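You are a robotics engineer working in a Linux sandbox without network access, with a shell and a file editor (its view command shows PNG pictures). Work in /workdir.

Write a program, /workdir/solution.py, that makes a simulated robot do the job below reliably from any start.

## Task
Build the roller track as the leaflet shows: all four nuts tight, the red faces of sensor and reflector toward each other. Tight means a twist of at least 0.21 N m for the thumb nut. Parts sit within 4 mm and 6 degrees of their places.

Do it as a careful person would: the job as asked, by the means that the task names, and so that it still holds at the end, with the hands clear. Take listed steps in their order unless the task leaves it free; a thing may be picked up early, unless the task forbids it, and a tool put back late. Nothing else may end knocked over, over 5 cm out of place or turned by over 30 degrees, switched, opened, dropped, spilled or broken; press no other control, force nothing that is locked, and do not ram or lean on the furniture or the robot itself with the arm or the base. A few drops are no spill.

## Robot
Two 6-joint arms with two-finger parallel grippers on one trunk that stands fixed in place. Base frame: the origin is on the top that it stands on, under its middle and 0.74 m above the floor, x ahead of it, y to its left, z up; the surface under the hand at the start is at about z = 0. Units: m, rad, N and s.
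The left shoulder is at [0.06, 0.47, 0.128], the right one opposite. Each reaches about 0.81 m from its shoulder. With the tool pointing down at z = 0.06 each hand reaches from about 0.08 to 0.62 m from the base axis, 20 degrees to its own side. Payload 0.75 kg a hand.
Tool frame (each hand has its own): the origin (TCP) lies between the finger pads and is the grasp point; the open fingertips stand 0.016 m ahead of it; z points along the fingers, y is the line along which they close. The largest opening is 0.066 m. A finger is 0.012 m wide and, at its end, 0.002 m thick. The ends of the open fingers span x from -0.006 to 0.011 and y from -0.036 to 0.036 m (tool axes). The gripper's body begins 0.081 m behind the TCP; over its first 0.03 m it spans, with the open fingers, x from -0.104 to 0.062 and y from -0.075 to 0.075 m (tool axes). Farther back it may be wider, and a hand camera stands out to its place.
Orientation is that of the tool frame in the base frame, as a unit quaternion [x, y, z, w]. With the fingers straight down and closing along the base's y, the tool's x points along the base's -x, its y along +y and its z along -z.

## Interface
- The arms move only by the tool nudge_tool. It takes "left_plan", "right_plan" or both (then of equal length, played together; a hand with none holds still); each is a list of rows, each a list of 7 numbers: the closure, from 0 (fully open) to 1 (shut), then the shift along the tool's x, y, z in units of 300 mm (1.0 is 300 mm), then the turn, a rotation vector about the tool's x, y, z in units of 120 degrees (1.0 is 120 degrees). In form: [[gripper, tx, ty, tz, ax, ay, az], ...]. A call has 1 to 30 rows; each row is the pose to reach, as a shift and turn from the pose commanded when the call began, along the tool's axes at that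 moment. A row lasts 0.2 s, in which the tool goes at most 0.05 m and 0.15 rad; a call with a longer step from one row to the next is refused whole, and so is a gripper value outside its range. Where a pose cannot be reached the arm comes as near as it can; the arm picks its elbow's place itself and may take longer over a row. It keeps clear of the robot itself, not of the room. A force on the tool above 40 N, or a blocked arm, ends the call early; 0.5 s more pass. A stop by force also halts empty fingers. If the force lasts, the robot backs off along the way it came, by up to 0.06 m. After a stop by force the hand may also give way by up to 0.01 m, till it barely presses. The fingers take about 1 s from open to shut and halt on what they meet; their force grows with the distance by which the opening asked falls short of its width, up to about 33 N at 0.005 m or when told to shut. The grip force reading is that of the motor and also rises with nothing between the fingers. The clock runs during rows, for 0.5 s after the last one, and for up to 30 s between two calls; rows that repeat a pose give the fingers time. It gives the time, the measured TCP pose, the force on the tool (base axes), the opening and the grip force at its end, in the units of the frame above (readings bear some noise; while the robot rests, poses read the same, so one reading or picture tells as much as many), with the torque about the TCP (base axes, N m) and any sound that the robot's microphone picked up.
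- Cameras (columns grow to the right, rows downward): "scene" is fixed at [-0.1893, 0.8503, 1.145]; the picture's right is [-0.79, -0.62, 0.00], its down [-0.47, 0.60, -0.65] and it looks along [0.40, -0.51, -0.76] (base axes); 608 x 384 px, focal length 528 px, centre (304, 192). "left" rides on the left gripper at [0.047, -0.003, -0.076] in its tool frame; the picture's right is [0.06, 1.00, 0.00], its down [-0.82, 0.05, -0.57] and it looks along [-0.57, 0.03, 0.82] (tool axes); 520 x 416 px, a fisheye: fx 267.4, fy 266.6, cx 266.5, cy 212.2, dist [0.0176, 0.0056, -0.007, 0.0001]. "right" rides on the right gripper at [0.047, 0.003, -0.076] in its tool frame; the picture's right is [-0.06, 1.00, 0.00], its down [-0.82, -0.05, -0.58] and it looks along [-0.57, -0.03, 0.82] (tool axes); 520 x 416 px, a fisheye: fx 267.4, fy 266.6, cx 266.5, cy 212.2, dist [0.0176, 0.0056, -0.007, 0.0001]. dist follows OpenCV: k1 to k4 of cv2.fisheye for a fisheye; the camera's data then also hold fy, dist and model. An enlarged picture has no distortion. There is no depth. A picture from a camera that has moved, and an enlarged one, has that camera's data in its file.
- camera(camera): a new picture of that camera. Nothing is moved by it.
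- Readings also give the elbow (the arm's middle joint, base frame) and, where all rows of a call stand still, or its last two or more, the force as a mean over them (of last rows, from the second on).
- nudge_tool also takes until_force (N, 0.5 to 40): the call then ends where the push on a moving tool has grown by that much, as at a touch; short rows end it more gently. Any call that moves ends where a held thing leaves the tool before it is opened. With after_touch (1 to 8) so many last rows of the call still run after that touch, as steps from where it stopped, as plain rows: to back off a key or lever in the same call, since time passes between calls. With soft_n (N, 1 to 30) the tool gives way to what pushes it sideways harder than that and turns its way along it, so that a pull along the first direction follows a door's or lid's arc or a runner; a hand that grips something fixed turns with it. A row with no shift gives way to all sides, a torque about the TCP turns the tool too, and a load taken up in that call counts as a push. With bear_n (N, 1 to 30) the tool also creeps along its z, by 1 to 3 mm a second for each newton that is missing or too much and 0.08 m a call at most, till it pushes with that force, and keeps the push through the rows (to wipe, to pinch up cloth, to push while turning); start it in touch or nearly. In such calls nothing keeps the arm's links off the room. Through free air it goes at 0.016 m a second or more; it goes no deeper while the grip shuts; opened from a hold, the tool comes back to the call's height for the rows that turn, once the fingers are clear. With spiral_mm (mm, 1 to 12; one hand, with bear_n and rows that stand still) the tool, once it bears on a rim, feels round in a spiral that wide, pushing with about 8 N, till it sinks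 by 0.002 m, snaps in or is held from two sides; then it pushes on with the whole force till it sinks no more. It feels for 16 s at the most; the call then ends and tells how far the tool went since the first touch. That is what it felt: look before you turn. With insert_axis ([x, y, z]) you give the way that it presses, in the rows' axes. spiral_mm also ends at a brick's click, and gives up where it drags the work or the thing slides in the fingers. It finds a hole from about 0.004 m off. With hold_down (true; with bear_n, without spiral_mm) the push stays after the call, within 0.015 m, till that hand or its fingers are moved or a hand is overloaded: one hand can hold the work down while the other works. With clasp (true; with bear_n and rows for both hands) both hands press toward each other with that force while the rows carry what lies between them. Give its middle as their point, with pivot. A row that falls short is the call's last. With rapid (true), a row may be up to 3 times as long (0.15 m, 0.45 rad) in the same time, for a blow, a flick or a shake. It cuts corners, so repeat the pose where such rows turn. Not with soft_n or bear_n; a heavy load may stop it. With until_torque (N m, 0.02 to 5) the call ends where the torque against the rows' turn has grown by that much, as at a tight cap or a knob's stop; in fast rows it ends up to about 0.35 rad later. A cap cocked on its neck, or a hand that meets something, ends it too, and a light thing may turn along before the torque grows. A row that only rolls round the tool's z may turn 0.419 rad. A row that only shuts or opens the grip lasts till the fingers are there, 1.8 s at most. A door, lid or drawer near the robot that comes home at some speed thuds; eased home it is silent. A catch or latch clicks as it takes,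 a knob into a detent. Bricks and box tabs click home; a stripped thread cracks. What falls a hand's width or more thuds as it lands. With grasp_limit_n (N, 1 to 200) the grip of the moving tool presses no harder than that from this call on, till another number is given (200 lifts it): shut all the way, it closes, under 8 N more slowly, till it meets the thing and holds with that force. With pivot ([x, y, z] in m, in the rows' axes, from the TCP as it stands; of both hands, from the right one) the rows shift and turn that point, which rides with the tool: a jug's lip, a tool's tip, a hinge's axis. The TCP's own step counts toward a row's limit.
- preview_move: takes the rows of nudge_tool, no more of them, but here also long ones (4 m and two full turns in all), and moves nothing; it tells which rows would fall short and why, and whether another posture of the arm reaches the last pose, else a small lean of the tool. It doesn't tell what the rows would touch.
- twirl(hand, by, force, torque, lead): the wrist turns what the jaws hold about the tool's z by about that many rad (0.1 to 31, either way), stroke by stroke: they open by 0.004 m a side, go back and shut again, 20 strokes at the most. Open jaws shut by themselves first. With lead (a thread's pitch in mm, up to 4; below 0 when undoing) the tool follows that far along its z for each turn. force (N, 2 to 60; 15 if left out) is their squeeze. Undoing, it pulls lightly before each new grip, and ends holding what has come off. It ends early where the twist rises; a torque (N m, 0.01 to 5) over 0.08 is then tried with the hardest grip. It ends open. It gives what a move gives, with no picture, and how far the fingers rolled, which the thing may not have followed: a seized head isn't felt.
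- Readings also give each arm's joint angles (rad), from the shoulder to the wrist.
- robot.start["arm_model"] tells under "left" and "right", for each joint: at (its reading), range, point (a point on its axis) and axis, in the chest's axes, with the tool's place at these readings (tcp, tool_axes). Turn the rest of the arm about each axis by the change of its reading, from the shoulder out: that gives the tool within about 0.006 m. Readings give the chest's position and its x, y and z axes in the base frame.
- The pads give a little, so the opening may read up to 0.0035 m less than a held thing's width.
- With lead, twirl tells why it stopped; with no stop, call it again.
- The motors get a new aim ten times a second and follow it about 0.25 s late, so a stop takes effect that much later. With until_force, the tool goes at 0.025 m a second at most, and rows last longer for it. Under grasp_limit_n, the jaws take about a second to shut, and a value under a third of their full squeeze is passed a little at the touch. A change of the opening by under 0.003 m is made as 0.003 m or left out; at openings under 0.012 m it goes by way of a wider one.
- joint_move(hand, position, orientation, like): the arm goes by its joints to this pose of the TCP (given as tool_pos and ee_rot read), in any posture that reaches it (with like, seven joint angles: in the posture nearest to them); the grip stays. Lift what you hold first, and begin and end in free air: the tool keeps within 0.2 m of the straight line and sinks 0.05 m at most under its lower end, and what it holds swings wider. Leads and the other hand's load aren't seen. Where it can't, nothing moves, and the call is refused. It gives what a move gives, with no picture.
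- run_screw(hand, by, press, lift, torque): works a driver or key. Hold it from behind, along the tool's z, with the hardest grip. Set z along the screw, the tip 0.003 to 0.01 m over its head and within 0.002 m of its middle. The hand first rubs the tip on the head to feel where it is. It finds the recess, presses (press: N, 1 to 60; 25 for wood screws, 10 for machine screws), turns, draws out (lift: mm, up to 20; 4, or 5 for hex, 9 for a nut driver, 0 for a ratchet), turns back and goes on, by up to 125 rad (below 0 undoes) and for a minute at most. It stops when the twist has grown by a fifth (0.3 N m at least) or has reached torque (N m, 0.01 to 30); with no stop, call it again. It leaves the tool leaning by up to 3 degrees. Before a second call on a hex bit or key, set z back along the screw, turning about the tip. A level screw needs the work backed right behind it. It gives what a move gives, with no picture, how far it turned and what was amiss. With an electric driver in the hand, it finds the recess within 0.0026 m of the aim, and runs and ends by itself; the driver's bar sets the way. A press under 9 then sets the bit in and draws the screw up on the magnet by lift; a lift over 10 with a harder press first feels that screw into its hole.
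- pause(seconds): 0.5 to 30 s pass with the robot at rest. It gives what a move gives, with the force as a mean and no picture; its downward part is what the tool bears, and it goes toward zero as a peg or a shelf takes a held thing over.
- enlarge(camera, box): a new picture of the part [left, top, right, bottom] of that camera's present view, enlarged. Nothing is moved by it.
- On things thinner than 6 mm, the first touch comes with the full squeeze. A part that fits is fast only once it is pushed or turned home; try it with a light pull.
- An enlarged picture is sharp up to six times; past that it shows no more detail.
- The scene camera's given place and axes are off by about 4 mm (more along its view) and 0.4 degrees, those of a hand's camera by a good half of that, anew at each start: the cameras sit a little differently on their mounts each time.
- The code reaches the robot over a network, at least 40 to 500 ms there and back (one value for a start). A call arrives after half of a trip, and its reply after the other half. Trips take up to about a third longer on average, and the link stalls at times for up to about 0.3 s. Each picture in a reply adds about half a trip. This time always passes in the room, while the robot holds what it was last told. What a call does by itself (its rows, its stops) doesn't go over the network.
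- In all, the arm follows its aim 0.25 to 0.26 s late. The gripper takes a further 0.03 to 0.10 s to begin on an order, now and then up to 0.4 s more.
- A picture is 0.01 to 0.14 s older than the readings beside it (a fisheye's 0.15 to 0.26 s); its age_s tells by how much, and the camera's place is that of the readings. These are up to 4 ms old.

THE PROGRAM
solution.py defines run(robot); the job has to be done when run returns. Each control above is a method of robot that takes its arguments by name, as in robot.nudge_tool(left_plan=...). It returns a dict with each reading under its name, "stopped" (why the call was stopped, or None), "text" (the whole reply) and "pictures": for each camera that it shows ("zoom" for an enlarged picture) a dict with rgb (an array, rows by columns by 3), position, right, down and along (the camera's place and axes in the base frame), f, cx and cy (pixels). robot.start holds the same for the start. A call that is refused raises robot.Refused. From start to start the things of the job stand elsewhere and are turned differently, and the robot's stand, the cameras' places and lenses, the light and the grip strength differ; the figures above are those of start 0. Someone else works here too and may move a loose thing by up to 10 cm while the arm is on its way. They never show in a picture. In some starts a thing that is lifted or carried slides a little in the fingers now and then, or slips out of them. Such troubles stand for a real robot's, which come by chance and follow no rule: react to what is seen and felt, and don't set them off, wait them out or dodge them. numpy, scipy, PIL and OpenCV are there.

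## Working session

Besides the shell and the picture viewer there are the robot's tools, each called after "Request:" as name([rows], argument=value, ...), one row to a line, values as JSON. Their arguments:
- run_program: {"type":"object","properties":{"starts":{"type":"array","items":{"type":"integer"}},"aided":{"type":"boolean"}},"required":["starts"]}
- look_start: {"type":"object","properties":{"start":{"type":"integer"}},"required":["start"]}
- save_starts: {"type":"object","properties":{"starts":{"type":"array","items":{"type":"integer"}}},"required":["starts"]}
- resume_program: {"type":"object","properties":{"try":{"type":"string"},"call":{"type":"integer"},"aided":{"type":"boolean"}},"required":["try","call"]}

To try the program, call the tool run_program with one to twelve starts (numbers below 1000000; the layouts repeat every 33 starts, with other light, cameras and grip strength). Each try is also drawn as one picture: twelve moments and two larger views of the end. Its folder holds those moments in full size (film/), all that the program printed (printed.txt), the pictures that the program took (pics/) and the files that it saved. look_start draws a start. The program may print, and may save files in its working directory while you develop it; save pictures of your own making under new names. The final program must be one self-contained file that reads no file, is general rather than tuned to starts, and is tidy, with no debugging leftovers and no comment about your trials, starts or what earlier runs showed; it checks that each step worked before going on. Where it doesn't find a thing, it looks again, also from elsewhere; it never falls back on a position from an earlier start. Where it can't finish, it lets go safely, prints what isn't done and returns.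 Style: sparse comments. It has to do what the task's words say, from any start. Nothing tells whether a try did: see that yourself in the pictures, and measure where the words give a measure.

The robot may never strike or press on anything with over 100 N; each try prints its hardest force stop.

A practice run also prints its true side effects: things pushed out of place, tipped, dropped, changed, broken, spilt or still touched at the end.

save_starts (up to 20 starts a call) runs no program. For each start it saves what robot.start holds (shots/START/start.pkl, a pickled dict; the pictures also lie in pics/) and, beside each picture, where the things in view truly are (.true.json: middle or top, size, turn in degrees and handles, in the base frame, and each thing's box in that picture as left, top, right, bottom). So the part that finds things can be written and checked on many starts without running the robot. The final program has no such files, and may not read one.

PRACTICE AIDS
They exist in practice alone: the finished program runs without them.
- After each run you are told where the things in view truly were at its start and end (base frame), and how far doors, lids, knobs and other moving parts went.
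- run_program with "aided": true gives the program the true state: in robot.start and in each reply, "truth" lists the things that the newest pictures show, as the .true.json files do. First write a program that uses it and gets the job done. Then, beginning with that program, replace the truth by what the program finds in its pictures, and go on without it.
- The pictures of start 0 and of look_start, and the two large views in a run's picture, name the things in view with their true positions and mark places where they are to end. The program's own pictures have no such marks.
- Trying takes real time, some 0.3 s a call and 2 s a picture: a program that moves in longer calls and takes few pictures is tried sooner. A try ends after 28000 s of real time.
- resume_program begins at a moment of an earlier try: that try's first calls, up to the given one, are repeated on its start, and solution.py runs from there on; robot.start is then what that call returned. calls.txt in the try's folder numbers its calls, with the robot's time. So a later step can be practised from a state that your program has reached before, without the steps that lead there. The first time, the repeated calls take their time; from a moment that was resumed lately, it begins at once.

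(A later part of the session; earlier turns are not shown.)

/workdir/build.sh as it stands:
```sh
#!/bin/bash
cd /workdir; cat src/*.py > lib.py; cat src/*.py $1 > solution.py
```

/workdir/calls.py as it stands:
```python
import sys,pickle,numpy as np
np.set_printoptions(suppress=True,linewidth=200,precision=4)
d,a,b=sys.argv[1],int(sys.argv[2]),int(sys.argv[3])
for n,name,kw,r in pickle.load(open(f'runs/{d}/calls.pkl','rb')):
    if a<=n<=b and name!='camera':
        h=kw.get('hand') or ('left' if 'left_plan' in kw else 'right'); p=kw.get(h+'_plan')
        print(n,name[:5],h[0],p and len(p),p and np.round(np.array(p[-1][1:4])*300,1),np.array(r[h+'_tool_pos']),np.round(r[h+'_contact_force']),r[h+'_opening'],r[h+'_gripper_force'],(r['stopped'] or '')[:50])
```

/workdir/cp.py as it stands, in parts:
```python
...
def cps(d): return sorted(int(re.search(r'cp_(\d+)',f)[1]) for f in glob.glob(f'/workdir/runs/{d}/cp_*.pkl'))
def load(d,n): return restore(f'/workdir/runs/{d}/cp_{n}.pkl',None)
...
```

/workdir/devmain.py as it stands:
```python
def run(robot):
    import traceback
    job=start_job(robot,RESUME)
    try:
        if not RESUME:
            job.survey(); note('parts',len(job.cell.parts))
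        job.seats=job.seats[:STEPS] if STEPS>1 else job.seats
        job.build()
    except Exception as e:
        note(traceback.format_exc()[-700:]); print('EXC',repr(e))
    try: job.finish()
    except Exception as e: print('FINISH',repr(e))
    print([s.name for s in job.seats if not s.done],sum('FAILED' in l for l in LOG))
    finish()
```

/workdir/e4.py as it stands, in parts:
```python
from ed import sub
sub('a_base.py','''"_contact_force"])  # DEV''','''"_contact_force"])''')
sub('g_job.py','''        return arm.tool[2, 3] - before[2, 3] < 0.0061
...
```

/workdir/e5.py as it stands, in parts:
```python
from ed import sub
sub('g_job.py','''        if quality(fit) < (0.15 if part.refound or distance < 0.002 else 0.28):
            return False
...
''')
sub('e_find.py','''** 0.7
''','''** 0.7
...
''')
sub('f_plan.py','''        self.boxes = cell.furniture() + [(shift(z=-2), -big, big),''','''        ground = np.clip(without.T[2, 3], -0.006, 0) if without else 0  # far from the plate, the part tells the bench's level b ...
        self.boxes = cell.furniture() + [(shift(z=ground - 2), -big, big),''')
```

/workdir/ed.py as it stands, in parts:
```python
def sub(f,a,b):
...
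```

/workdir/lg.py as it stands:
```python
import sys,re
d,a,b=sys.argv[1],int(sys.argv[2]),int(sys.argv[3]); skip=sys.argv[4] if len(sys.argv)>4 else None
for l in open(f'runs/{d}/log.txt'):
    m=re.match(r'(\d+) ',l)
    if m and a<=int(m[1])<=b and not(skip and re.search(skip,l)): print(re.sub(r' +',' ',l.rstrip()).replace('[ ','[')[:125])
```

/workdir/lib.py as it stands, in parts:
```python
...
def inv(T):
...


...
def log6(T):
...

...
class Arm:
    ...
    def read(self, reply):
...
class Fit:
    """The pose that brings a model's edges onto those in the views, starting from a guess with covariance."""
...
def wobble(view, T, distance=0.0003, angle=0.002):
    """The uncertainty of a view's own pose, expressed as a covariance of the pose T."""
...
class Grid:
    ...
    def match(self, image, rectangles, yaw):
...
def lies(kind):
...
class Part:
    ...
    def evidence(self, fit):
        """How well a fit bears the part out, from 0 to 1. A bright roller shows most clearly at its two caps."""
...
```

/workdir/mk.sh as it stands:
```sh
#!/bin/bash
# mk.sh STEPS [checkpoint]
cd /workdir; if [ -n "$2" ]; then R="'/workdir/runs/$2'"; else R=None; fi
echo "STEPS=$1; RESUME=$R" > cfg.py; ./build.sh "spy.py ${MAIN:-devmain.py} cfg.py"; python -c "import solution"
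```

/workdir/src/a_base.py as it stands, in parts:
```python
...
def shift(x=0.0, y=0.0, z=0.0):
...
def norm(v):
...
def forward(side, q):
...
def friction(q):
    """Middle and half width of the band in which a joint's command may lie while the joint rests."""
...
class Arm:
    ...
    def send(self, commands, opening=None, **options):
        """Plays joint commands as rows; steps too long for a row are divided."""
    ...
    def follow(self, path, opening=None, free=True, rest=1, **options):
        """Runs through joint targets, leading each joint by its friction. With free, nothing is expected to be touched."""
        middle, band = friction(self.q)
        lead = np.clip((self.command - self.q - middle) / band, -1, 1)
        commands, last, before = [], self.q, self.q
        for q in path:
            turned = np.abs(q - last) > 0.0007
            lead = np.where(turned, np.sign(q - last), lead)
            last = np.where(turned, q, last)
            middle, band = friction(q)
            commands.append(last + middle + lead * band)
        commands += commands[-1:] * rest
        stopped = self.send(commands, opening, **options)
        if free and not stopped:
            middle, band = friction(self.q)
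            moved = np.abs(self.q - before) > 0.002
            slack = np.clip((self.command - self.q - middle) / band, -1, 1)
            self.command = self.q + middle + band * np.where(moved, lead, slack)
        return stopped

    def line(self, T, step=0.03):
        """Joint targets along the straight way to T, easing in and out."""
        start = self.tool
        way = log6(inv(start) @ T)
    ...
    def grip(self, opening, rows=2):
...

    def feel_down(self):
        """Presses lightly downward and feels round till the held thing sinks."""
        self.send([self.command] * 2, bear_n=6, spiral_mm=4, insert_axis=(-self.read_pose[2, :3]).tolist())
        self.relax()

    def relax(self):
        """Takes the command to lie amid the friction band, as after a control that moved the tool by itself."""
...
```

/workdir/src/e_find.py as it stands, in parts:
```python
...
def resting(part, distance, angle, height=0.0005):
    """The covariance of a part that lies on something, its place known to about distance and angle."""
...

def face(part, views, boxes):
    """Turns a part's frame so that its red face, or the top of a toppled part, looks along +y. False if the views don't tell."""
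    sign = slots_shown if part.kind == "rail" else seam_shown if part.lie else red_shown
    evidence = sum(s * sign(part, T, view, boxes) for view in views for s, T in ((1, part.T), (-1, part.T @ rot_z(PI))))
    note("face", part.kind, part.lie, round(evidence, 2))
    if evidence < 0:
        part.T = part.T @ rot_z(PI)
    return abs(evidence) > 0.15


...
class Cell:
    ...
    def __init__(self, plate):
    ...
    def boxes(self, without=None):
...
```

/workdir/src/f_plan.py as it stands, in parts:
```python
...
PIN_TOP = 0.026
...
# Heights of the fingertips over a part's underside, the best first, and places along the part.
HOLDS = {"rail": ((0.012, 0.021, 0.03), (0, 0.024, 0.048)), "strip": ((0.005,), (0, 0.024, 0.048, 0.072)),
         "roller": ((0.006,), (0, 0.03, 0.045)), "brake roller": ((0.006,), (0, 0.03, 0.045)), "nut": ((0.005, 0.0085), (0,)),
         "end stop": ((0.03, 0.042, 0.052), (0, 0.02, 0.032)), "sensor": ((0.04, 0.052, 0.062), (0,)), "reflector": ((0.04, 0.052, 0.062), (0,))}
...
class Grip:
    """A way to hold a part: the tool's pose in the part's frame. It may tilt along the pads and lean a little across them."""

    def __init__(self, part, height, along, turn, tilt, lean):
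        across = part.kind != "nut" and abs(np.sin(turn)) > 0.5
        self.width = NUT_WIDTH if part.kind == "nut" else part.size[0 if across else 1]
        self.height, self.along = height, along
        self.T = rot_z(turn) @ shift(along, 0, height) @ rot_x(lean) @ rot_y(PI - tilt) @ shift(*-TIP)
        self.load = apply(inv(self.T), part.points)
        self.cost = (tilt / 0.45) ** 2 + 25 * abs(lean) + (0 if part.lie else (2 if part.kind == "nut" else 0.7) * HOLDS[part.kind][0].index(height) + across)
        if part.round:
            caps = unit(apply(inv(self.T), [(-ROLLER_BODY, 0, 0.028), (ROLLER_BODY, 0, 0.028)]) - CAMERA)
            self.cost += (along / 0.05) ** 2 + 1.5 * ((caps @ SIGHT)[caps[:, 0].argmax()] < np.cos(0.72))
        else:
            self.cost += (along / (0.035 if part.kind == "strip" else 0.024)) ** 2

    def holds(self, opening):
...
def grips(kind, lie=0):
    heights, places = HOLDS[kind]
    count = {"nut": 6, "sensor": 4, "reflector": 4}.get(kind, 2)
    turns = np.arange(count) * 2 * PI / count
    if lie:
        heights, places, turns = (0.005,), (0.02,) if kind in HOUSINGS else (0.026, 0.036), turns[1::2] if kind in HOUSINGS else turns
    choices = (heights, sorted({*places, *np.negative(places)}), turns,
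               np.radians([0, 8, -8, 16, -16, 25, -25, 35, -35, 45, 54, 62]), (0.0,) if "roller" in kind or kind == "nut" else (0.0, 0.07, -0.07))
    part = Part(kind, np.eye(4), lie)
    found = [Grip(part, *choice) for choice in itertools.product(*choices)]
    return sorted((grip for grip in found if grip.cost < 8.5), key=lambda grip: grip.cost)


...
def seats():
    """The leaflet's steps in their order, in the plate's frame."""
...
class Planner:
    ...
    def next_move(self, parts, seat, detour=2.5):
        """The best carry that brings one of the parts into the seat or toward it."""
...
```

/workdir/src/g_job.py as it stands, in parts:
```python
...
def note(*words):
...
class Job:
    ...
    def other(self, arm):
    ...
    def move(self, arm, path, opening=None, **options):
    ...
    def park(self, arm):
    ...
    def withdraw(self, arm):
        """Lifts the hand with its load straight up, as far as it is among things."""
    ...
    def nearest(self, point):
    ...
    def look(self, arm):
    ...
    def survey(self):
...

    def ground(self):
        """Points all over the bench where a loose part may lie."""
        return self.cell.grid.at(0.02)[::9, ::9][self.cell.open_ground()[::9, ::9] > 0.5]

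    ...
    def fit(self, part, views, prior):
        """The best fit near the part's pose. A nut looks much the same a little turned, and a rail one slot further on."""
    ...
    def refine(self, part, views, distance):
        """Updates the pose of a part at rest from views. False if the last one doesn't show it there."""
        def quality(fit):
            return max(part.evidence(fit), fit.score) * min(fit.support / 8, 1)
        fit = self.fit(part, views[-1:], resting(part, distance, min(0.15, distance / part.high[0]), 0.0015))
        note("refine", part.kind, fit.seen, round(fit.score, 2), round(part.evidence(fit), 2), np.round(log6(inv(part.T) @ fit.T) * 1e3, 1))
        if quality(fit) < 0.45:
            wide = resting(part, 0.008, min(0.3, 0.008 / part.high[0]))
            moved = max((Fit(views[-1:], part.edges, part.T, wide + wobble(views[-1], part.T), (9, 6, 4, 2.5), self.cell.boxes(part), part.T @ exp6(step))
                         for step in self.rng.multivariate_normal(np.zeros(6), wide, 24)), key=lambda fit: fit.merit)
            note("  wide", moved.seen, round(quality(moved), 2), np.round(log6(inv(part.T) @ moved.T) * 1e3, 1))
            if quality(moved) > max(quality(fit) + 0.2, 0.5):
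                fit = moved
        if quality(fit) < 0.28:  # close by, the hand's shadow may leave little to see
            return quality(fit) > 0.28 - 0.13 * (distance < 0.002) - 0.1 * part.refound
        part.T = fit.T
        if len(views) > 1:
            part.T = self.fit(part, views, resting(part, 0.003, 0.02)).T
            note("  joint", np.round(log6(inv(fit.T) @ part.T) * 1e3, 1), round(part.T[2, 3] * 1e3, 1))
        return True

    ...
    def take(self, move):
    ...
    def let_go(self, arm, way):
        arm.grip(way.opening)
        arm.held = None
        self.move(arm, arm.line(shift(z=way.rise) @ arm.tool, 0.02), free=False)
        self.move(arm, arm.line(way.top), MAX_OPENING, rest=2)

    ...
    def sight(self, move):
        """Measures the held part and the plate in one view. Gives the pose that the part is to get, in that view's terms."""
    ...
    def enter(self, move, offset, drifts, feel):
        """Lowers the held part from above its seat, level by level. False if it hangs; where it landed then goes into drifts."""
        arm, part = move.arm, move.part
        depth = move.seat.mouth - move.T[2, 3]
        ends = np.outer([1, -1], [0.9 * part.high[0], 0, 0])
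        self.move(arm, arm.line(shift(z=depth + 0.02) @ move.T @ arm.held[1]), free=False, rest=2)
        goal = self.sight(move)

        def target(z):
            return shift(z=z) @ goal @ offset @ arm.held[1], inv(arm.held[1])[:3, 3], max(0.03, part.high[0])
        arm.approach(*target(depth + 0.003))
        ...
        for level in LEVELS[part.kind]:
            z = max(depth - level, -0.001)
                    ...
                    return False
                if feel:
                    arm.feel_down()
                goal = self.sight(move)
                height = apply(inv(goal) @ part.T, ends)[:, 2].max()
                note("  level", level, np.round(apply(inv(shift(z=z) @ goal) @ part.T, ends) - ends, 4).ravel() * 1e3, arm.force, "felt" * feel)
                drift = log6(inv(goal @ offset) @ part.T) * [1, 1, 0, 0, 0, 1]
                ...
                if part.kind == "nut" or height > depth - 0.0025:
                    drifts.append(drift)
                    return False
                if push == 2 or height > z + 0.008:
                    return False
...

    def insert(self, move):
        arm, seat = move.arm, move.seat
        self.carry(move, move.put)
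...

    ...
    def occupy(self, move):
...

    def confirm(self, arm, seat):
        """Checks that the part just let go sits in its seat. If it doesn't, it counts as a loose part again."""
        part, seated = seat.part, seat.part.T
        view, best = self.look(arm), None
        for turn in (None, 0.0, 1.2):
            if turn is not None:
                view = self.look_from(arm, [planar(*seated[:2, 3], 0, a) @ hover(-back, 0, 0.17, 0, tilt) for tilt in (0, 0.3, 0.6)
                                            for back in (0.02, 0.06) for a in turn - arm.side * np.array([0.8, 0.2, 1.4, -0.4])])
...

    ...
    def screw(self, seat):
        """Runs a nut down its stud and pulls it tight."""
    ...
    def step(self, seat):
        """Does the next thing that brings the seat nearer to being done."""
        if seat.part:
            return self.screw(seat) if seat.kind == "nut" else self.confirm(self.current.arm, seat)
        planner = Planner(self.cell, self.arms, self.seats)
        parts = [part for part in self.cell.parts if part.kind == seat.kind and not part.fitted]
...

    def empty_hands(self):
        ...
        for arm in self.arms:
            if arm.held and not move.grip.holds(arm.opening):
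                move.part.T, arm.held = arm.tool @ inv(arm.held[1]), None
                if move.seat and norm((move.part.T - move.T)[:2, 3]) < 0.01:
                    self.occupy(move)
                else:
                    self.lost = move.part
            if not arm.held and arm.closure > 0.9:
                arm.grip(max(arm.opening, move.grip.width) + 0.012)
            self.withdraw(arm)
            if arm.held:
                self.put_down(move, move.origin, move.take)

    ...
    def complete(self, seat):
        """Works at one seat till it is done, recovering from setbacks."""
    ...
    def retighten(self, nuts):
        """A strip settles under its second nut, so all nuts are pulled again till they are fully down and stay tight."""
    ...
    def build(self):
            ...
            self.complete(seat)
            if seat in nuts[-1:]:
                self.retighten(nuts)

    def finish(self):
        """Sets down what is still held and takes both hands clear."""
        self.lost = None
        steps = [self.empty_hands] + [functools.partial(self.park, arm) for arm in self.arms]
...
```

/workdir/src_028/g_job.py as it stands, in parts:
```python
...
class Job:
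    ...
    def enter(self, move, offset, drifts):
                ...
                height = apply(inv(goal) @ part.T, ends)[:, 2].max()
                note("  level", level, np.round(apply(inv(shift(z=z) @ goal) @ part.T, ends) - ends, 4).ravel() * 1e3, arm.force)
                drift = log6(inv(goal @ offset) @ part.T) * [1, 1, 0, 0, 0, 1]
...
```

```bash
cd /workdir && cat > t97.py <<'E'
import pickle,glob,numpy as np,re
np.set_printoptions(precision=3,suppress=True)
for d in sorted(glob.glob('runs/028_start*')+glob.glob('runs/03[234]_start*')):
    try: L=pickle.load(open(d+'/calls.pkl','rb'))
    except Exception: continue
    lg=[(int(m[1]),m[2]) for l in open(d+'/log.txt') for m in [re.match(r'(\d+) (.*)',l)] if m]
    R={n:r for n,_,_,r in L}
    for i,(n,name,kw,r) in enumerate(L):
        if r.get('stopped') and 'left the tool' in r['stopped']:
            a='left' if 'left_plan' in kw else 'right'
            g=max(k for k,l in lg if k<n and l.startswith('grip')); w=[l for k,l in lg if k<n and l.startswith('==')][-1]
            print(d[5:],n,'calls since grip',n-g,'dt %.1f'%(r['time_s']-R[g]['time_s']),'from',np.array(R[g][a+'_tool_pos']),'at',np.array(r[a+'_tool_pos']),w[3:45])
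    for j,(n,l) in enumerate(lg):
        if 'not where it should' in l: print('     lost',d[5:],n,l[11:22],'<-',[x[:14] for k,x in lg[max(0,j-4):j]])
E
timeout 300 python t97.py | cut -c1-200
```

```text
     lost 028_start0 117 roller is n <- ['confirm rail 1', '== left roller', 'refine roller ', 'refine roller ']
     lost 028_start0 150 roller is n <- ['in hand roller', 'in hand roller', '== left roller', 'refine roller ']
     lost 028_start0 211 roller is n <- ['in hand roller', 'in hand roller', '== left roller', 'refine roller ']
     lost 028_start0 250 roller is n <- ['  level 0.08 [', 'confirm roller', '== right rolle', 'refine roller ']
     lost 028_start0 258 roller is n <- ['found roller [', '== right rolle', 'refine roller ', 'refine roller ']
     lost 028_start12 140 roller is n <- ['  level 0.08 [', 'confirm rail 1', '== left roller', 'refine roller ']
     lost 028_start13 147 roller is n <- ['  level 0.08 [', 'confirm rail 1', '== left roller', 'refine roller ']
     lost 028_start13 241 roller is n <- ['in hand roller', 'in hand roller', '== right rolle', 'refine roller ']
     lost 028_start13 334 roller is n <- ['in hand roller', 'in hand roller', '== left roller', 'refine roller ']
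     lost 028_start17 177 roller is n <- ['  level 0.08 [', 'confirm rail 1', '== left roller', 'refine roller ']
     lost 028_start17 187 roller is n <- ['FAILED the rol', 'found roller [', '== left roller', 'refine roller ']
     lost 028_start17 291 roller is n <- ['in hand roller', 'in hand roller', '== left roller', 'refine roller ']
     lost 028_start2 157 roller is n <- ['confirm rail 1', '== left roller', 'refine roller ', 'refine roller ']
     lost 028_start2 170 roller is n <- ['FAILED the rol', 'found roller [', '== left roller', 'refine roller ']
     lost 028_start2 227 roller is n <- ['in hand roller', 'in hand roller', '== left roller', 'refine roller ']
     lost 028_start2 285 roller is n <- ['in hand roller', 'in hand roller', '== left roller', 'refine roller ']
028_start22 215 calls since grip 2 dt 3.2 from [0.151 0.036 0.018] at [0.154 0.034 0.134] left roller -> roller 2 0.4 tilt 0
028_start22 691 calls since grip 27 dt 47.4 from [ 0.481 -0.232  0.024] at [ 0.443 -0.028  0.132] right nut -> nut 2 1.8 tilt 16
     lost 028_start22 140 roller is n <- ['confirm rail 1', '== left roller', 'refine roller ', 'refine roller ']
     lost 028_start22 200 roller is n <- ['in hand roller', 'in hand roller', '== left roller', 'refine roller ']
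     lost 028_start22 272 roller is n <- ['in hand roller', 'in hand roller', '== left roller', 'refine roller ']
     lost 028_start22 1071 sensor is n <- ['in hand sensor', '== right senso', 'refine sensor ', 'refine sensor ']
     lost 028_start24 134 roller is n <- ['  level 0.08 [', 'confirm rail 1', '== left roller', 'refine roller ']
028_start25 1374 calls since grip 2 dt 3.4 from [0.171 0.278 0.045] at [0.173 0.28  0.155] left end stop -> [ 0.2 -0. ] 2.5 tilt 0
     lost 028_start25 163 roller is n <- ['  level 0.08 [', 'confirm rail 1', '== left roller', 'refine roller ']
     lost 028_start25 1458 sensor is n <- ['in hand sensor', 'in hand sensor', '== right senso', 'refine sensor ']
     lost 028_start3 138 roller is n <- ['  level 0.08 [', 'confirm rail 1', '== left roller', 'refine roller ']
     lost 028_start3 544 nut is not  <- ['  turned 37.36', '== right nut -', 'refine nut 55 ', 'refine nut 55 ']
028_start5 131 calls since grip 2 dt 3.4 from [0.389 0.102 0.025] at [0.39  0.102 0.144] left rail -> near rail 2.5 tilt 35
     lost 028_start7 509 nut is not  <- ['  turned 37.12', '== right nut -', 'refine nut 57 ', 'refine nut 56 ']
     lost 028_start9 141 roller is n <- ['  level 0.08 [', 'confirm rail 1', '== right rolle', 'refine roller ']
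     lost 028_start9 1077 reflector i <- ['in hand reflec', 'in hand reflec', '== right refle', 'refine reflect']
     lost 028_start9 1112 reflector i <- ['FAILED the ref', 'found reflecto', '== left reflec', 'refine reflect']
     lost 028_start9 1150 reflector i <- ['refine reflect', '== left reflec', 'refine reflect', 'refine reflect']
     lost 028_start9 1163 reflector i <- ['found reflecto', 'refine reflect', 'refine reflect', 'refine reflect']
     lost 028_start9 1201 reflector i <- ['refine reflect', '== left reflec', 'refine reflect', 'refine reflect']
     lost 028_start9 1216 reflector i <- ['refine reflect', 'refine reflect', '== left reflec', 'refine reflect']
     lost 028_start9 1252 reflector i <- ['found reflecto', 'refine reflect', '== left reflec', 'refine reflect']
     lost 032_start0 133 roller is n <- ['confirm rail 1', '== left roller', 'refine roller ', 'refine roller ']
     lost 032_start0 184 roller is n <- ['confirm roller', '== right rolle', 'refine roller ', 'refine roller ']
     lost 032_start0 717 nut is not  <- ['  turned 37.82', '== right nut -', 'refine nut 58 ', 'refine nut 56 ']
     lost 032_start1 191 roller is n <- ['confirm rail 1', '== left roller', 'refine roller ', 'refine roller ']
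     lost 032_start1 318 roller is n <- ['confirm brake ', '== right rolle', 'refine roller ', 'refine roller ']
032_start12 621 calls since grip 77 dt 295.7 from [ 0.47  -0.276  0.023] at [ 0.442 -0.102  0.092] right nut -> nut 2 0.9 tilt 16
     lost 032_start12 159 roller is n <- ['confirm rail 1', '== left roller', 'refine roller ', 'refine roller ']
     lost 032_start12 641 nut is not  <- ['== right nut -', 'refine nut 56 ', 'refine nut 55 ', 'grip [ -1.    ']
     lost 032_start13 213 roller is n <- ['  level 0.08 [', 'confirm roller', '== right rolle', 'refine roller ']
     lost 032_start13 1074 reflector i <- ['in hand reflec', '== right refle', 'refine reflect', 'refine reflect']
     lost 032_start13 1087 reflector i <- ['found reflecto', '== right refle', 'refine reflect', 'refine reflect']
     lost 032_start13 1102 reflector i <- ['found reflecto', '== right refle', 'refine reflect', 'refine reflect']
     lost 032_start13 1115 reflector i <- ['found reflecto', '== right refle', 'refine reflect', 'refine reflect']
     lost 032_start17 60 nut is not  <- ['parts 16', '== left nut ->', 'refine nut 60 ', 'refine nut 58 ']
     lost 032_start17 730 nut is not  <- ['  turned 36.44', '== right nut -', 'refine nut 58 ', 'refine nut 56 ']
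     lost 032_start17 905 nut is not  <- ['  turned 32.25', '== right nut -', 'refine nut 60 ', 'refine nut 60 ']
     lost 032_start2 193 roller is n <- ['confirm roller', '== left roller', 'refine roller ', 'refine roller ']
     lost 032_start2 261 roller is n <- ['in hand roller', '== left roller', 'refine roller ', 'refine roller ']
032_start24 112 calls since grip 1 dt 2.0 from [ 0.342 -0.098  0.032] at [ 0.343 -0.098  0.069] right roller -> [0.093 0.094] 1.2 tilt 0
     lost 032_start24 1042 sensor is n <- ['in hand sensor', 'in hand sensor', '== right senso', 'refine sensor ']
     lost 032_start4 162 roller is n <- ['confirm rail 1', '== left roller', 'refine roller ', 'refine roller ']
     lost 032_start4 395 nut is not  <- ['in hand nut 45', '== left nut ->', 'refine nut 59 ', 'refine nut 59 ']
     lost 032_start4 509 nut is not  <- ['  turned 35.92', '== right nut -', 'refine nut 56 ', 'refine nut 54 ']
     lost 032_start4 683 nut is not  <- ['in hand nut 45', '== left nut ->', 'refine nut 59 ', 'refine nut 59 ']
     lost 032_start4 1022 reflector i <- ['in hand reflec', '== right refle', 'refine reflect', 'refine reflect']
032_start5 966 calls since grip 1 dt 2.0 from [0.481 0.278 0.049] at [0.48  0.281 0.094] left end stop -> [0.177 0.001] 2.5 tilt 0
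     lost 032_start5 247 roller is n <- ['  level 0.08 [', 'confirm roller', '== right rolle', 'refine roller ']
     lost 032_start8 181 roller is n <- ['confirm rail 1', '== left roller', 'refine roller ', 'refine roller ']
     lost 032_start8 248 roller is n <- ['in hand roller', 'in hand roller', '== left roller', 'refine roller ']
     lost 032_start8 683 nut is not  <- ['in hand nut 46', '== left nut ->', 'refine nut 57 ', 'refine nut 54 ']
     lost 032_start8 976 sensor is n <- ['in hand sensor', 'in hand sensor', '== right senso', 'refine sensor ']
     lost 032_start9 352 strip is no <- ['in hand strip ', '== right strip', 'refine strip 1', 'refine strip 1']
     lost 033_start10 450 nut is not  <- ['  pull up [0.9', 'confirm nut 55', 'confirm nut 52', 'confirm nut 54']
033_start11 323 calls since grip 2 dt 3.2 from [ 0.178 -0.021  0.019] at [ 0.177 -0.021  0.132] right strip -> far strip 1.0 tilt 8
033_start15 1099 calls since grip 1 dt 1.9 from [ 0.182 -0.003  0.047] at [ 0.181 -0.002  0.091] right end stop -> end stop 0.0 tilt 0
     lost 033_start16 323 strip is no <- ['== left strip ', 'refine strip 1', 'refine strip 1', '  wide 108 0.0']
     lost 033_start19 427 strip is no <- ['== left strip ', 'refine strip 1', 'refine strip 1', '  wide 117 0.0']
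     lost 033_start23 82 nut is not  <- ['== right nut -', 'refine nut 53 ', 'refine nut 54 ', '  wide 54 0.0 ']
     lost 033_start26 749 nut is not  <- ['== right nut -', 'refine nut 58 ', 'refine nut 59 ', '  wide 56 0.17']
     lost 034_start20 872 nut is not  <- ['== right nut -', 'refine nut 58 ', 'refine nut 60 ', '  wide 60 0.0 ']
034_start22 1047 calls since grip 1 dt 2.1 from [0.64  0.516 0.045] at [0.641 0.515 0.087] left end stop -> [0.156 0.   ] 3.5 tilt 16
034_start22 1066 calls since grip 1 dt 2.0 from [0.637 0.517 0.047] at [0.638 0.517 0.089] left end stop -> [0.156 0.   ] 3.5 tilt 16
034_start25 308 calls since grip 4 dt 6.7 from [ 0.307 -0.427  0.029] at [ 0.346 -0.224  0.139] right roller -> roller 5 0.4 tilt 0
     lost 034_start29 146 roller is n <- ['confirm rail 1', '== left roller', 'refine roller ', '  wide 62 0.0 ']
034_start30 1213 calls since grip 2 dt 2.6 from [0.374 0.406 0.047] at [0.372 0.407 0.094] left end stop -> [0.177 0.002] 2.6 tilt 0
     lost 034_start30 402 nut is not  <- ['== right nut -', 'refine nut 58 ', 'refine nut 54 ', '  wide 59 0.0 ']
034_start31 89 calls since grip 1 dt 2.0 from [0.389 0.242 0.033] at [0.388 0.241 0.072] left rail -> far rail 0.7 tilt 16
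034_start31 174 calls since grip 27 dt 41.3 from [0.529 0.31  0.028] at [0.258 0.053 0.143] left rail -> near rail 0.1 tilt 8
034_start31 992 calls since grip 122 dt 326.7 from [ 0.483 -0.126  0.026] at [ 0.434 -0.075  0.104] right nut -> nut 4 0.7 tilt 0
034_start43 167 calls since grip 1 dt 1.5 from [ 0.239 -0.51   0.049] at [ 0.239 -0.508  0.071] right roller -> roller 1 3.1 tilt 25
034_start6 371 calls since grip 6 dt 11.5 from [0.382 0.236 0.021] at [0.331 0.037 0.174] left strip -> near strip 0.8 tilt 8
     lost 034_start6 159 roller is n <- ['refine roller ', '  wide 50 0.51', 'refine roller ', '  wide 86 0.41']
```

```bash
cd /workdir && python lg.py 034_start25 300 345 | cut -c1-200; cat > t98.py <<'E'
exec(open('cp.py').read())
d='034_start25'; print(cps(d))
job=load(d,cps(d)[-1]); c=job.cell
for p in c.parts:
    if not p.fitted and p.round: print(p.kind,log6(inv(c.plate)@p.T),p.belief,'cradle',log6(inv(c.cradle)@p.T))
print(log6(inv(c.plate)@c.cradle))
E
timeout 100 python t98.py; python - <<'E'
import pickle
V=pickle.load(open('/workdir/runs/034_start25/views.pkl','rb')); print([v['n'] for v in V if v['n']>305][:14])
E
```

```text
301 refine roller 89 0.7 0.69 [0.3 -0.6 -0.5 -0.1 -19.3 -1.1]
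301 joint [0.1 -0. -0.4 0. -3. -0.2] 9.0
304 grip [-0.1 0.1 0.4 -0.2 -6. 2.5] [0.2 -0. 1.2 -5.9 -1.8 -0.8] 0.0267
307 in hand roller 75 0.73 [0.4 -0.1 1.3 -0. -11.2 -1.8]
308 ! nudge_tool stopped in row 8 (right hand): the held thing left the tool; the commanded pose is now the measured one
308 FAILED the right arm was stopped: stopped in row 8 (right hand): the held thing left the tool; the commanded pose is now 
313 candidates roller 0:0.75(0.331,-0.301)
318 candidates roller 0:0.77(0.330,-0.301)
318 found roller 0 [0.33 -0.301 0.013] 0.77
318 FAILED the roller can't be got at
322 candidates roller 0:0.63(0.331,-0.302) 0:0.21(0.507,-0.011) 0:0.14(0.472,-0.235)
326 candidates roller 0:0.71(0.331,-0.301)
326 found roller 0 [0.331 -0.301 0.012] 0.71
326 FAILED the roller can't be got at
330 candidates roller 0:0.62(0.331,-0.301) 0:0.24(0.328,-0.037) 0:0.21(0.329,0.065)
334 candidates roller 0:0.72(0.331,-0.301)
334 found roller 0 [0.331 -0.301 0.013] 0.72
334 FAILED the roller can't be got at
338 candidates roller 0:0.62(0.330,-0.302)
342 candidates roller 0:0.65(0.331,-0.302) 0:0.55(0.331,-0.302) 0:0.15(0.331,-0.271) 0:0.07(0.435,-0.326)
342 found roller 0 [0.331 -0.302 0.013] 0.65
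342 FAILED the roller can't be got at
[55, 74, 94, 138, 175, 214, 242, 270, 297, 308, 318, 326, 334, 342, 350, 358]
roller [ 0.247 -0.017 -0.002 -0.     0.     1.58 ] 0.6976657677987108 cradle [-0.127 -0.002 -0.002 -0.     0.     1.582]
[ 0.374 -0.015  0.     0.     0.    -0.002]
[307, 311, 313, 315, 318, 320, 322, 324, 326, 328, 330, 332, 334, 336]
```

```bash
cd /workdir && python lg.py 034_start31 135 200 'plate|in hand' | cut -c1-200; python calls.py 034_start31 160 177 | cut -c1-190; echo; python lg.py 034_start22 1195 1225 | cut -c1-200;  python calls.py 034_start22 1203 1210 | cut -c1-190
```

```text
135 level 0.08 [0.1 -0.4 0.7 0.1 0.1 1.1] [1.1 -0.1 0.6]
139 confirm rail 138 0.96 0.96 False [0.5 0.5 -1.2 0.1 -0.3 -4.4]
139 == left rail -> near rail 0.1 tilt 8
141 refine rail 168 0.74 0.74 [-1.2 -0. 1. 0. 0.7 1.1]
144 refine rail 144 0.66 0.66 [0.1 0.5 -0.7 0.2 -0.3 1.2]
144 joint [0. -0.2 0.1 0.4 -0.5 -2. ] -2.5
147 grip [0.7 -1.3 1.4 3.6 -1.9 0.7] [0.4 -1. 2. 5.3 -3.4 -0.4] 0.0178
157 above [-0.1 0.3 2.1 -0.1 1.2 2.1]
159 level 0.007 [-1.5 0.3 3.6 -1.5 2.2 6. ] [-0.2 2. 7.7]
165 above [0.5 2.1 2.9 0.5 0.4 2.6]
167 level 0.007 [-0.4 1. 0.9 -0.4 0.7 0.9] [-0.9 -1.5 1.9]
169 level 0.018 [-1.2 0.6 9.3 -1.1 1.2 4.6] [1.4 -1.6 14.6]
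170 ! nudge_tool stopped in row 4 (left hand): the force on the tool passed its limit at 40 N (the readings are from after th
170 FAILED the left arm was stopped: stopped in row 4 (left hand): the force on the tool passed its limit at 40 N (the readin
174 ! nudge_tool stopped in row 4 (left hand): the held thing left the tool; the commanded pose is now the measured one
176 FAILED the rail has slipped
181 candidates rail 0:0.39(0.457,-0.059) 1:0.34(0.422,0.025) 1:0.31(0.425,0.060) 0:0.28(0.439,0.183) 1:0.24(0.415,0.171) 1:0.
185 candidates rail 0:0.31(0.367,0.554) 0:0.31(0.449,0.040) 1:0.26(0.398,0.567) 1:0.25(0.232,0.582) 0:0.24(0.520,0.046) 0:0.2
190 candidates rail 1:0.21(0.427,0.595) 1:0.19(0.462,0.569) 1:0.19(0.402,0.547) 0:0.18(0.398,0.540) 1:0.17(0.411,0.540) 1:0.1
160 nudge l 3 [ -8.7  -3.2 -41.7] [0.2573 0.0486 0.1314] [  1.  -2. -12.] 0.0178 23.2 
162 nudge l 6 [ 8.5  4.  22.6] [0.2617 0.0502 0.1248] [ 0. -1.  1.] 0.0178 22.6 
163 nudge l 4 [-0.7  0.3  4.2] [0.2611 0.0486 0.12  ] [-2.  2. -0.] 0.0178 23.0 
164 nudge l 3 [ 0.  -0.7  2.6] [0.2606 0.0469 0.1193] [ 1. -0.  0.] 0.0178 23.2 
165 nudge l 3 [ 0.8 -0.6  2.8] [0.2579 0.0472 0.1158] [ 0. -2. -0.] 0.0178 23.0 
166 nudge l 5 [1.5 1.7 9.7] [0.2586 0.0464 0.1067] [-1. -2.  2.] 0.0178 23.4 
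168 nudge l 6 [ 2.3  1.8 11.5] [0.2588 0.0459 0.1012] [ 1. -2. 15.] 0.0178 22.9 
170 nudge l 4 [ -9.   -6.4 -51.2] [0.2589 0.0491 0.1027] [-1.  1. -2.] 0.0178 22.5 stopped in row 4 (left hand): the force on the too
171 nudge l 4 [ -4.8  -3.  -27.7] [0.2587 0.05   0.1096] [  1.  -1. -22.] 0.0178 23.0 
172 nudge l 4 [-0.2 -1.7 -6.9] [0.2584 0.0514 0.1166] [ -0.  -0. -23.] 0.0178 22.8 
173 nudge l 4 [ 0.4 -1.5 -7.1] [0.258  0.0533 0.1253] [  0.  -0. -18.] 0.0178 23.0 
174 nudge l 4 [ 1.  -1.4 -8.7] [0.2582 0.0533 0.1434] [-3.  6. -3.] 0.0 18.5 stopped in row 4 (left hand): the held thing left 
175 nudge l 4 [ -2.9  -4.3 -27.9] [0.2569 0.054  0.1612] [ 1. -2. -6.] 0.0 18.5 
176 nudge l 19 [233.3 291.9 -33.5] [0.5264 0.31   0.1379] [-12.   3.  -2.] 0.0 18.0 
177 nudge l 2 [0. 0. 0.] [0.5271 0.3098 0.1384] [-14.   4.  -3.] 0.03 0.2 

1196 in hand reflector 59 0.77 [1.7 0.1 0.5 -0.2 -10.4 12.4]
1196 plate 22 0.8 [0.3 1.6 -0.6]
1196 level 0.007 [5.3 2. 5.6 5.3 1.6 4.7] [4.9 -11.7 8.3]
1198 in hand reflector 59 0.71 [1.9 0.2 0.3 -2.3 -10.5 11.9]
1198 plate 54 0.31 [0.1 1.1 -0.2]
1202 above [-2.9 -1.2 3.3 -2.9 -1. 3.3]
1205 in hand reflector 59 0.99 [2.3 -0. 0.7 1.5 -17.9 11.7]
1205 plate 34 0.91 [0.1 1.5 -0.7]
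1205 level 0.007 [2.1 0.2 -6.8 2.1 -0.1 -8.1] [0.1 8.4 10.3] felt
1208 FAILED the left arm fell short
1209 confirm reflector 74 0.98 0.99 False [-1.8 -0.6 -0.1 0.9 0.1 4.3]
1213 refine reflector 139 0.5 0.5 [-1.3 1.1 0.4 0.2 -0.1 9.1]
1213 face reflector 0 0.75
1203 nudge l 5 [-3.4 -0.1  9.6] [ 0.2559 -0.0818  0.0761] [ 2. -5.  7.] 0.0209 24.1 
1204 nudge l 2 [0. 0. 0.] [ 0.2545 -0.0819  0.0638] [ 0.  8. 10.] 0.0209 24.3 
1206 nudge l 2 [0. 0. 0.] [ 0.2547 -0.0815  0.0642] [ 2. -5.  1.] 0.034 0.1 
1207 nudge l 3 [ 13.5  -1.3 -29.8] [ 0.2462 -0.0778  0.063 ] [  9. -16.  -5.] 0.0345 1.0 
1208 nudge l 7 [ 23.6  -4.4 -55.8] [ 0.233  -0.0806  0.1383] [-6. 18. -4.] 0.0655 0.0 
1210 nudge l 25 [-461.7  -85.7 -286. ] [0.3131 0.4474 0.2597] [ 8. -2.  5.] 0.0655 0.0 
```

```bash
cd /workdir && python lg.py 034_start22 1035 1090 'plate|candid' | cut -c1-200; python calls.py 034_start22 1044 1048 | cut -c1-190;python calls.py 034_start22 1063 1067 | cut -c1-190;python calls.py 034_start22 1080 1088 | cut -c1-190; python calls.py 034_start30 1209 1214 | cut -c1-190; python calls.py 033_start15 1096 1100 | cut -c1-190;  python calls.py 032_start5 963 967 | cut -c1-190; grep -h -A4 "end stop ->" runs/03[34]_start*/log.txt | grep -c grip
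```

```text
1036 turned 36.57392652508703
1039 == left end stop -> [0.156 0. ] 3.5 tilt 16
1041 refine end stop 72 1.0 1.0 [0.3 3.2 1.6 0.2 0.2 -1. ]
1043 refine end stop 72 1.0 1.0 [-0.2 0.1 0.5 -0. 0. 2.1]
1046 grip [0.3 -0.1 0.3 2.8 2. -4.5] [-0.1 -0.4 1.2 3.9 -0. -4.3] 0.0196
1047 ! nudge_tool stopped in row 4 (left hand): the held thing left the tool; the commanded pose is now the measured one
1047 FAILED the left arm was stopped: stopped in row 4 (left hand): the held thing left the tool; the commanded pose is now t
1058 found end stop 0 [0.636 0.522 0.032] 0.69
1058 == left end stop -> [0.156 0. ] 3.5 tilt 16
1060 refine end stop 72 1.0 1.0 [-0.5 0.9 2.1 0. 0.2 -2.3]
1062 refine end stop 72 0.99 0.99 [0.2 0.5 0.4 0. -0.1 1.3]
1065 grip [-0.6 -0.3 -1.7 -0.3 1.5 -2. ] [-1.3 -0. -0.5 0.9 -0.5 3.1] 0.0196
1066 ! nudge_tool stopped in row 4 (left hand): the held thing left the tool; the commanded pose is now the measured one
1066 FAILED the left arm was stopped: stopped in row 4 (left hand): the held thing left the tool; the commanded pose is now t
1078 found end stop 0 [0.637 0.522 0.031] 0.75
1078 == left end stop -> [0.156 0. ] 3.5 tilt 16
1080 refine end stop 72 1.0 1.0 [-0.5 1. 2.4 0. 0.3 2.8]
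1082 refine end stop 72 0.99 0.99 [-0.2 0.3 0.5 -0. -0.1 -0.9]
1085 grip [0.3 0.4 1.8 0.1 0.5 -0.3] [0.2 0.1 1.9 2.6 1. -1.2] 0.0196
1088 in hand end stop 50 0.73 [1. 0. -0.1 -1. -26.5 -3. ]
1090 in hand end stop 50 0.61 [0.1 0.1 0.5 -2.3 -8.1 -3.3]
1044 nudge l 3 [  7.3  -0.1 -16.9] [0.6409 0.5145 0.0904] [22.  0.  1.] 0.0315 0.1 
1045 nudge l 6 [-22.3  -4.4  57.9] [0.6407 0.516  0.0462] [2. 0. 5.] 0.0315 0.0 
1046 nudge l 2 [0. 0. 0.] [0.6403 0.5162 0.0452] [-2. -1.  4.] 0.0196 23.6 
1047 nudge l 4 [ 22.7   4.5 -62.9] [0.6408 0.5155 0.0867] [ 5. -0.  1.] 0.0 19.3 stopped in row 4 (left hand): the held thing left 
1048 nudge l 2 [0. 0. 0.] [0.6407 0.516  0.0868] [-0. -1. -0.] 0.032 0.0 
1063 nudge l 3 [-1.6 -0.3  1.9] [0.6388 0.5178 0.0871] [ 5. -1.  4.] 0.032 0.1 
1064 nudge l 6 [-14.5   1.2  38.4] [0.6375 0.517  0.0482] [-1.  1.  4.] 0.032 0.0 
1065 nudge l 2 [0. 0. 0.] [0.6373 0.5166 0.0468] [-6. -0.  2.] 0.0196 24.2 
1066 nudge l 4 [ 25.1   1.4 -60.3] [0.638  0.517  0.0891] [ 4. -0. -0.] 0.0 18.3 stopped in row 4 (left hand): the held thing left 
1067 nudge l 2 [0. 0. 0.] [0.6379 0.5173 0.0892] [-1.  1.  0.] 0.032 0.0 
1081 nudge l 5 [-31.2  -1.3  74.8] [0.6386 0.5179 0.09  ] [2. 0. 4.] 0.0439 0.1 
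1083 nudge l 3 [-0.2 -0.1  3.1] [0.6385 0.5183 0.0852] [-4.  0.  3.] 0.032 0.0 
1084 nudge l 6 [-11.7  -0.5  36.6] [0.64   0.5179 0.0452] [7. 1. 3.] 0.032 0.0 
1085 nudge l 2 [0. 0. 0.] [0.6399 0.5181 0.0451] [4. 0. 3.] 0.0196 23.8 
1086 nudge l 4 [ 23.    3.7 -64.2] [0.6391 0.517  0.0908] [ 1. -0. -8.] 0.0196 23.8 
1087 nudge l 5 [ 21.7  -2.  -59.2] [0.6413 0.5176 0.1557] [ 1. -0. -7.] 0.0196 24.2 
1209 nudge l 3 [ 2.3 -3.4  4.7] [0.3728 0.4074 0.0863] [ 2. -0.  5.] 0.0319 0.0 
1210 nudge l 6 [ 0.3  2.  39.2] [0.3734 0.4061 0.0473] [1. 1. 5.] 0.0319 0.0 
1211 nudge l 2 [0. 0. 0.] [0.3736 0.4063 0.0467] [ 4. -0.  6.] 0.0192 32.6 
1212 nudge l 4 [  0.8  -0.2 -54.1] [0.371  0.4076 0.09  ] [ 0. -1. -8.] 0.0211 0.1 
1213 nudge l 5 [ -2.6   1.2 -66.3] [0.3724 0.4075 0.094 ] [ 6. -0.  3.] 0.0 26.2 stopped in row 1 (left hand): the held thing left 
1214 nudge l 2 [0. 0. 0.] [0.3731 0.4075 0.0938] [ 5. -1.  1.] 0.0321 0.1 
1096 nudge r 3 [0.8 0.2 3.9] [ 0.1805 -0.002   0.0869] [0. 2. 5.] 0.032 0.1 
1097 nudge r 6 [ 0.6  1.3 39.6] [ 0.1817 -0.003   0.0472] [2. 4. 4.] 0.032 0.1 
1098 nudge r 2 [0. 0. 0.] [ 0.1816 -0.0028  0.0468] [2. 4. 7.] 0.0193 33.2 
1099 nudge r 4 [ -5.1  -0.4 -61.8] [ 0.1807 -0.0023  0.0911] [-1. -4. -2.] 0.0 25.5 stopped in row 4 (right hand): the held thing left
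1100 nudge r 2 [0. 0. 0.] [ 0.1807 -0.0022  0.0912] [-1. -5. -0.] 0.032 0.0 
963 nudge l 3 [ 2.2 -6.1 -1.7] [0.4828 0.2779 0.0916] [-11.   5.  -1.] 0.0319 0.1 
964 nudge l 6 [-0.3  6.3 46.1] [0.4819 0.2785 0.05  ] [1. 0. 5.] 0.0319 0.1 
965 nudge l 2 [0. 0. 0.] [0.4813 0.278  0.0494] [-6.  3.  2.] 0.0194 33.0 
966 nudge l 4 [ -1.3  -2.5 -60.2] [0.4803 0.2805 0.0939] [-5.  2. -2.] 0.0 25.4 stopped in row 4 (left hand): the held thing left 
967 nudge l 2 [0. 0. 0.] [0.4802 0.2805 0.094 ] [-5.  2. -1.] 0.0319 0.1 
43
```

```bash
cd /workdir && cat ed.py; cat > p2.py <<'E'
from ed import sub
sub('a_base.py','''        if free and not stopped:
            middle, band = friction(self.q)
            moved = np.abs(self.q - before) > 0.002
            slack = np.clip((self.command - self.q - middle) / band, -1, 1)
            self.command = self.q + middle + band * np.where(moved, lead, slack)
        return stopped
''','''        if free and not stopped:
            self.unloaded(before, lead)
        return stopped

    def unloaded(self, before, lead):
        """With nothing touched, the command lies within the friction band; it is at the edge for joints that have moved."""
        middle, band = friction(self.q)
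        slack = np.clip((self.command - self.q - middle) / band, -1, 1)
        self.command = self.q + middle + band * np.where(np.abs(self.q - before) > 0.002, lead, slack)
''')
sub('a_base.py','''    def feel_down(self):
        """Presses lightly downward and feels round till the held thing sinks."""
        self.send([self.command] * 2, bear_n=6, spiral_mm=4, insert_axis=(-self.read_pose[2, :3]).tolist())
        self.relax()
''','''    def release(self, opening):
        before = self.q
        self.grip(opening)
        self.held = None
        if norm((self.tool - forward(self.side, before + self.offsets))[:3, 3]) > 0.003:
            self.unloaded(before, np.sign(self.q - before))

    def feel_down(self):
        """Presses lightly downward and feels round till the held thing sinks. A stop by force ends any sideways push that is left."""
        if not self.send([self.command] * 2, bear_n=6, spiral_mm=4, insert_axis=(-self.read_pose[2, :3]).tolist()):
            self.relax()
            self.follow(self.line(shift(z=-0.012) @ self.tool, 0.002), free=False, until_force=2)
''')
sub('g_job.py','''        arm.grip(way.opening)
        arm.held = None
''','''        arm.release(way.opening)
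''')
sub('g_job.py','''                if feel:
                    arm.feel_down()
                goal = self.sight(move)
''','''                goal = self.sight(move)
''')
sub('g_job.py','''.ravel() * 1e3, arm.force, "felt" * feel)''','''.ravel() * 1e3, arm.force)''')
sub('g_job.py','''                if feel:
                    return height < 0.006
''','')
sub('g_job.py','''                    drifts.append(drift)
                    return False
''','''                    drifts.append(drift)
                    return feel and self.feel_in(move)
''')
sub('g_job.py','''    def insert(self, move):
''','''    def feel_in(self, move):
        """Lets a part that stands on the tips of its pins find them. True if it has then sunk home."""
        move.arm.feel_down()
        goal = self.sight(move)
        note("  felt", np.round(log6(inv(goal) @ move.part.T) * 1e3, 1), move.arm.force)
        return (inv(goal) @ move.part.T)[2, 3] < 0.005

    def insert(self, move):
''')
sub('e_find.py','''def face(part, views, boxes):
''','''def moved_along(part, fit, view, boxes):
    """Whether a long part shows clearly better somewhere else along its own length than where the fit has it."""
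    if part.size[0] < 0.09 or part.evidence(fit) > 0.9:
        return False
    prior = resting(part, 0.003, 0.02) + wobble(view, fit.T)
    others = (Fit([view], part.edges, fit.T @ shift(s * d), prior, (6, 2.5), boxes) for d in np.arange(0.01, 0.106, 0.005) for s in (1, -1))
    return any(other.merit > fit.merit + 3 and part.evidence(other) > max(part.evidence(fit) + 0.1, 0.55) for other in others)


def face(part, views, boxes):
''')
sub('g_job.py','''        if quality(fit) < 0.28:  # close by''','''        if moved_along(part, fit, views[-1], self.cell.boxes(part)):
            note("  moved along")
            return False
        if quality(fit) < 0.28:  # close by''')
sub('f_plan.py','''"strip": ((0.005,), (0, 0.024, 0.048, 0.072)),
         "roller": ((0.006,), (0, 0.03, 0.045)), "brake roller": ((0.006,), (0, 0.03, 0.045)),''','''"strip": ((0.005, 0.009), (0, 0.024, 0.048, 0.072)),
         "roller": ((0.006, 0.0105), (0, 0.03, 0.045)), "brake roller": ((0.006, 0.0105), (0, 0.03, 0.045)),''')
sub('f_plan.py','''        self.cost = (tilt / 0.45) ** 2 + 25 * abs(lean) + (0 if part.lie else (2 if part.kind == "nut" else 0.7) * HOLDS[part.kind][0].index(height) + across)
''','''        self.cost = (tilt / 0.45) ** 2 + 25 * abs(lean) + rank * (0.7 if part.size[2] > 0.035 else 2 if part.kind == "nut" else 4) + across * (not part.lie)
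''')
sub('f_plan.py','''    def __init__(self, part, height, along, turn, tilt, lean):''','''    def __init__(self, part, height, rank, along, turn, tilt, lean):''')
sub('f_plan.py','''(0.005,), (0.02,) if kind''','''(0.005, 0.01), (0.02,) if kind''')
sub('f_plan.py','''    choices = (heights, sorted(''','''    choices = (sorted(''')
sub('f_plan.py','''    found = [Grip(part, *choice) for choice in itertools.product(*choices)]''','''    found = [Grip(part, height, rank, *choice) for rank, height in enumerate(heights) for choice in itertools.product(*choices)]''')
sub('g_job.py','''            if arm.held and not move.grip.holds(arm.opening):
                move.part.T, arm.held = arm.tool @ inv(arm.held[1]), None
                if move.seat and norm((move.part.T - move.T)[:2, 3]) < 0.01:
                    self.occupy(move)
                else:
                    self.lost = move.part
            if not arm.held and arm.closure > 0.9:
                arm.grip(max(arm.opening, move.grip.width) + 0.012)
            self.withdraw(arm)
            if arm.held:
''','''            for _ in range(2):
                if arm.held and not move.grip.holds(arm.opening):
                    move.part.T, arm.held = arm.tool @ inv(arm.held[1]), None
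                    if move.seat and norm((move.part.T - move.T)[:2, 3]) < 0.01:
                        self.occupy(move)
                    else:
                        self.lost = move.part
                if not arm.held and arm.closure > 0.9:
                    arm.release(max(arm.opening, move.grip.width) + 0.012)
                self.withdraw(arm)
            if arm.held:
''')
sub('g_job.py','''        if seat.part:
            return self.screw(seat) if seat.kind == "nut" else self.confirm(self.current.arm, seat)
''','''        if seat.part and seat.kind == "nut":
            return self.screw(seat)
        if seat.part:
            arm = self.nearest(seat.part.middle)
            self.park(self.other(arm))
            return self.confirm(arm, seat, (0.0, 1.2, -1.2))
''')
sub('g_job.py','''    def confirm(self, arm, seat):
        """Checks that the part just let go sits in its seat. If it doesn't, it counts as a loose part again."""
        part, seated = seat.part, seat.part.T
        view, best = self.look(arm), None
        for turn in (None, 0.0, 1.2):
            if turn is not None:
                view''','''    def confirm(self, arm, seat, turns=(None, 0.0, 1.2)):
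        """Checks that a part sits in its seat, if need be from several sides. If it doesn't, it counts as a loose part again."""
        part, seated, best = seat.part, seat.part.T, None
        for turn in turns:
            if turn is None:
                view = self.look(arm)
            else:
                view''')
sub('g_job.py','''            if seat in nuts[-1:]:
                self.retighten(nuts)
''','''            if seat in nuts[-1:]:
                self.retighten(nuts)
        for seat in [seat for seat in self.seats[:-1] if seat.mouth == PIN_TOP]:  # nothing holds these down
            seat.done = False
            self.complete(seat)
''')
E
python p2.py && ./mk.sh 1 && cat > t99.py <<'E'
exec(open('cp.py').read())
import time
d='034_start25'
job=load(d,318); c=job.cell
pl=Planner(c,job.arms,job.seats); p=[p for p in c.parts if p.round and not p.fitted][0]
t=time.time(); m=pl.next_move([p],job.seats[6]); print(m and (m.arm.name,m.cost,m.grip.height,m.grip.along,m.take.opening,m.seat and m.seat.name,log6(inv(p.T@m.grip.T)@m.take.T)),time.time()-t)
for k in HOLDS: print(k,[len(grips(k,l)) for l in lies(k)])
E
timeout 200 python t99.py
```

```text
def sub(f,a,b):
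    f='/workdir/src/'+f; s=open(f).read(); assert s.count(a)==1,(f,s.count(a),a); open(f,'w').write(s.replace(a,b,1))
('right', np.float64(5.695574887403698), 0.0105, np.float64(-0.03), np.float64(0.036000000000000004), 'roller 5', array([0., 0., 0., 0., 0., 0.])) 7.1181018352508545
rail [936, 444]
strip [722, 488]
roller [218]
brake roller [218]
nut [144]
end stop [1016, 444]
sensor [412, 256, 256]
reflector [412, 256, 256]
```

```bash
cd /workdir && cat > src/h_main.py <<'E'


def run(robot):
    job = Job(robot)
    try:
        job.begin()
        job.build()
    except Exception as failure:
        print("Stopping:", failure)
    job.finish()
    undone = [seat.name for seat in job.seats if not seat.done]
    print("Not done: " + ", ".join(undone) if undone else "The roller track is built.")
E
python - <<'E'
from ed import sub
sub('g_job.py','''    def ground(self):
''','''    def begin(self):
        """Surveys the cell, and once more from the start if that is interrupted."""
        try:
            self.survey()
        except Failed:
            self.finish()
            self.survey()

    def ground(self):
''')
E
sed -i 's/job.survey(); note/job.begin(); note/' devmain.py; ./mk.sh 7 034_start25/cp_318.pkl
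```

```text
(no output)
```

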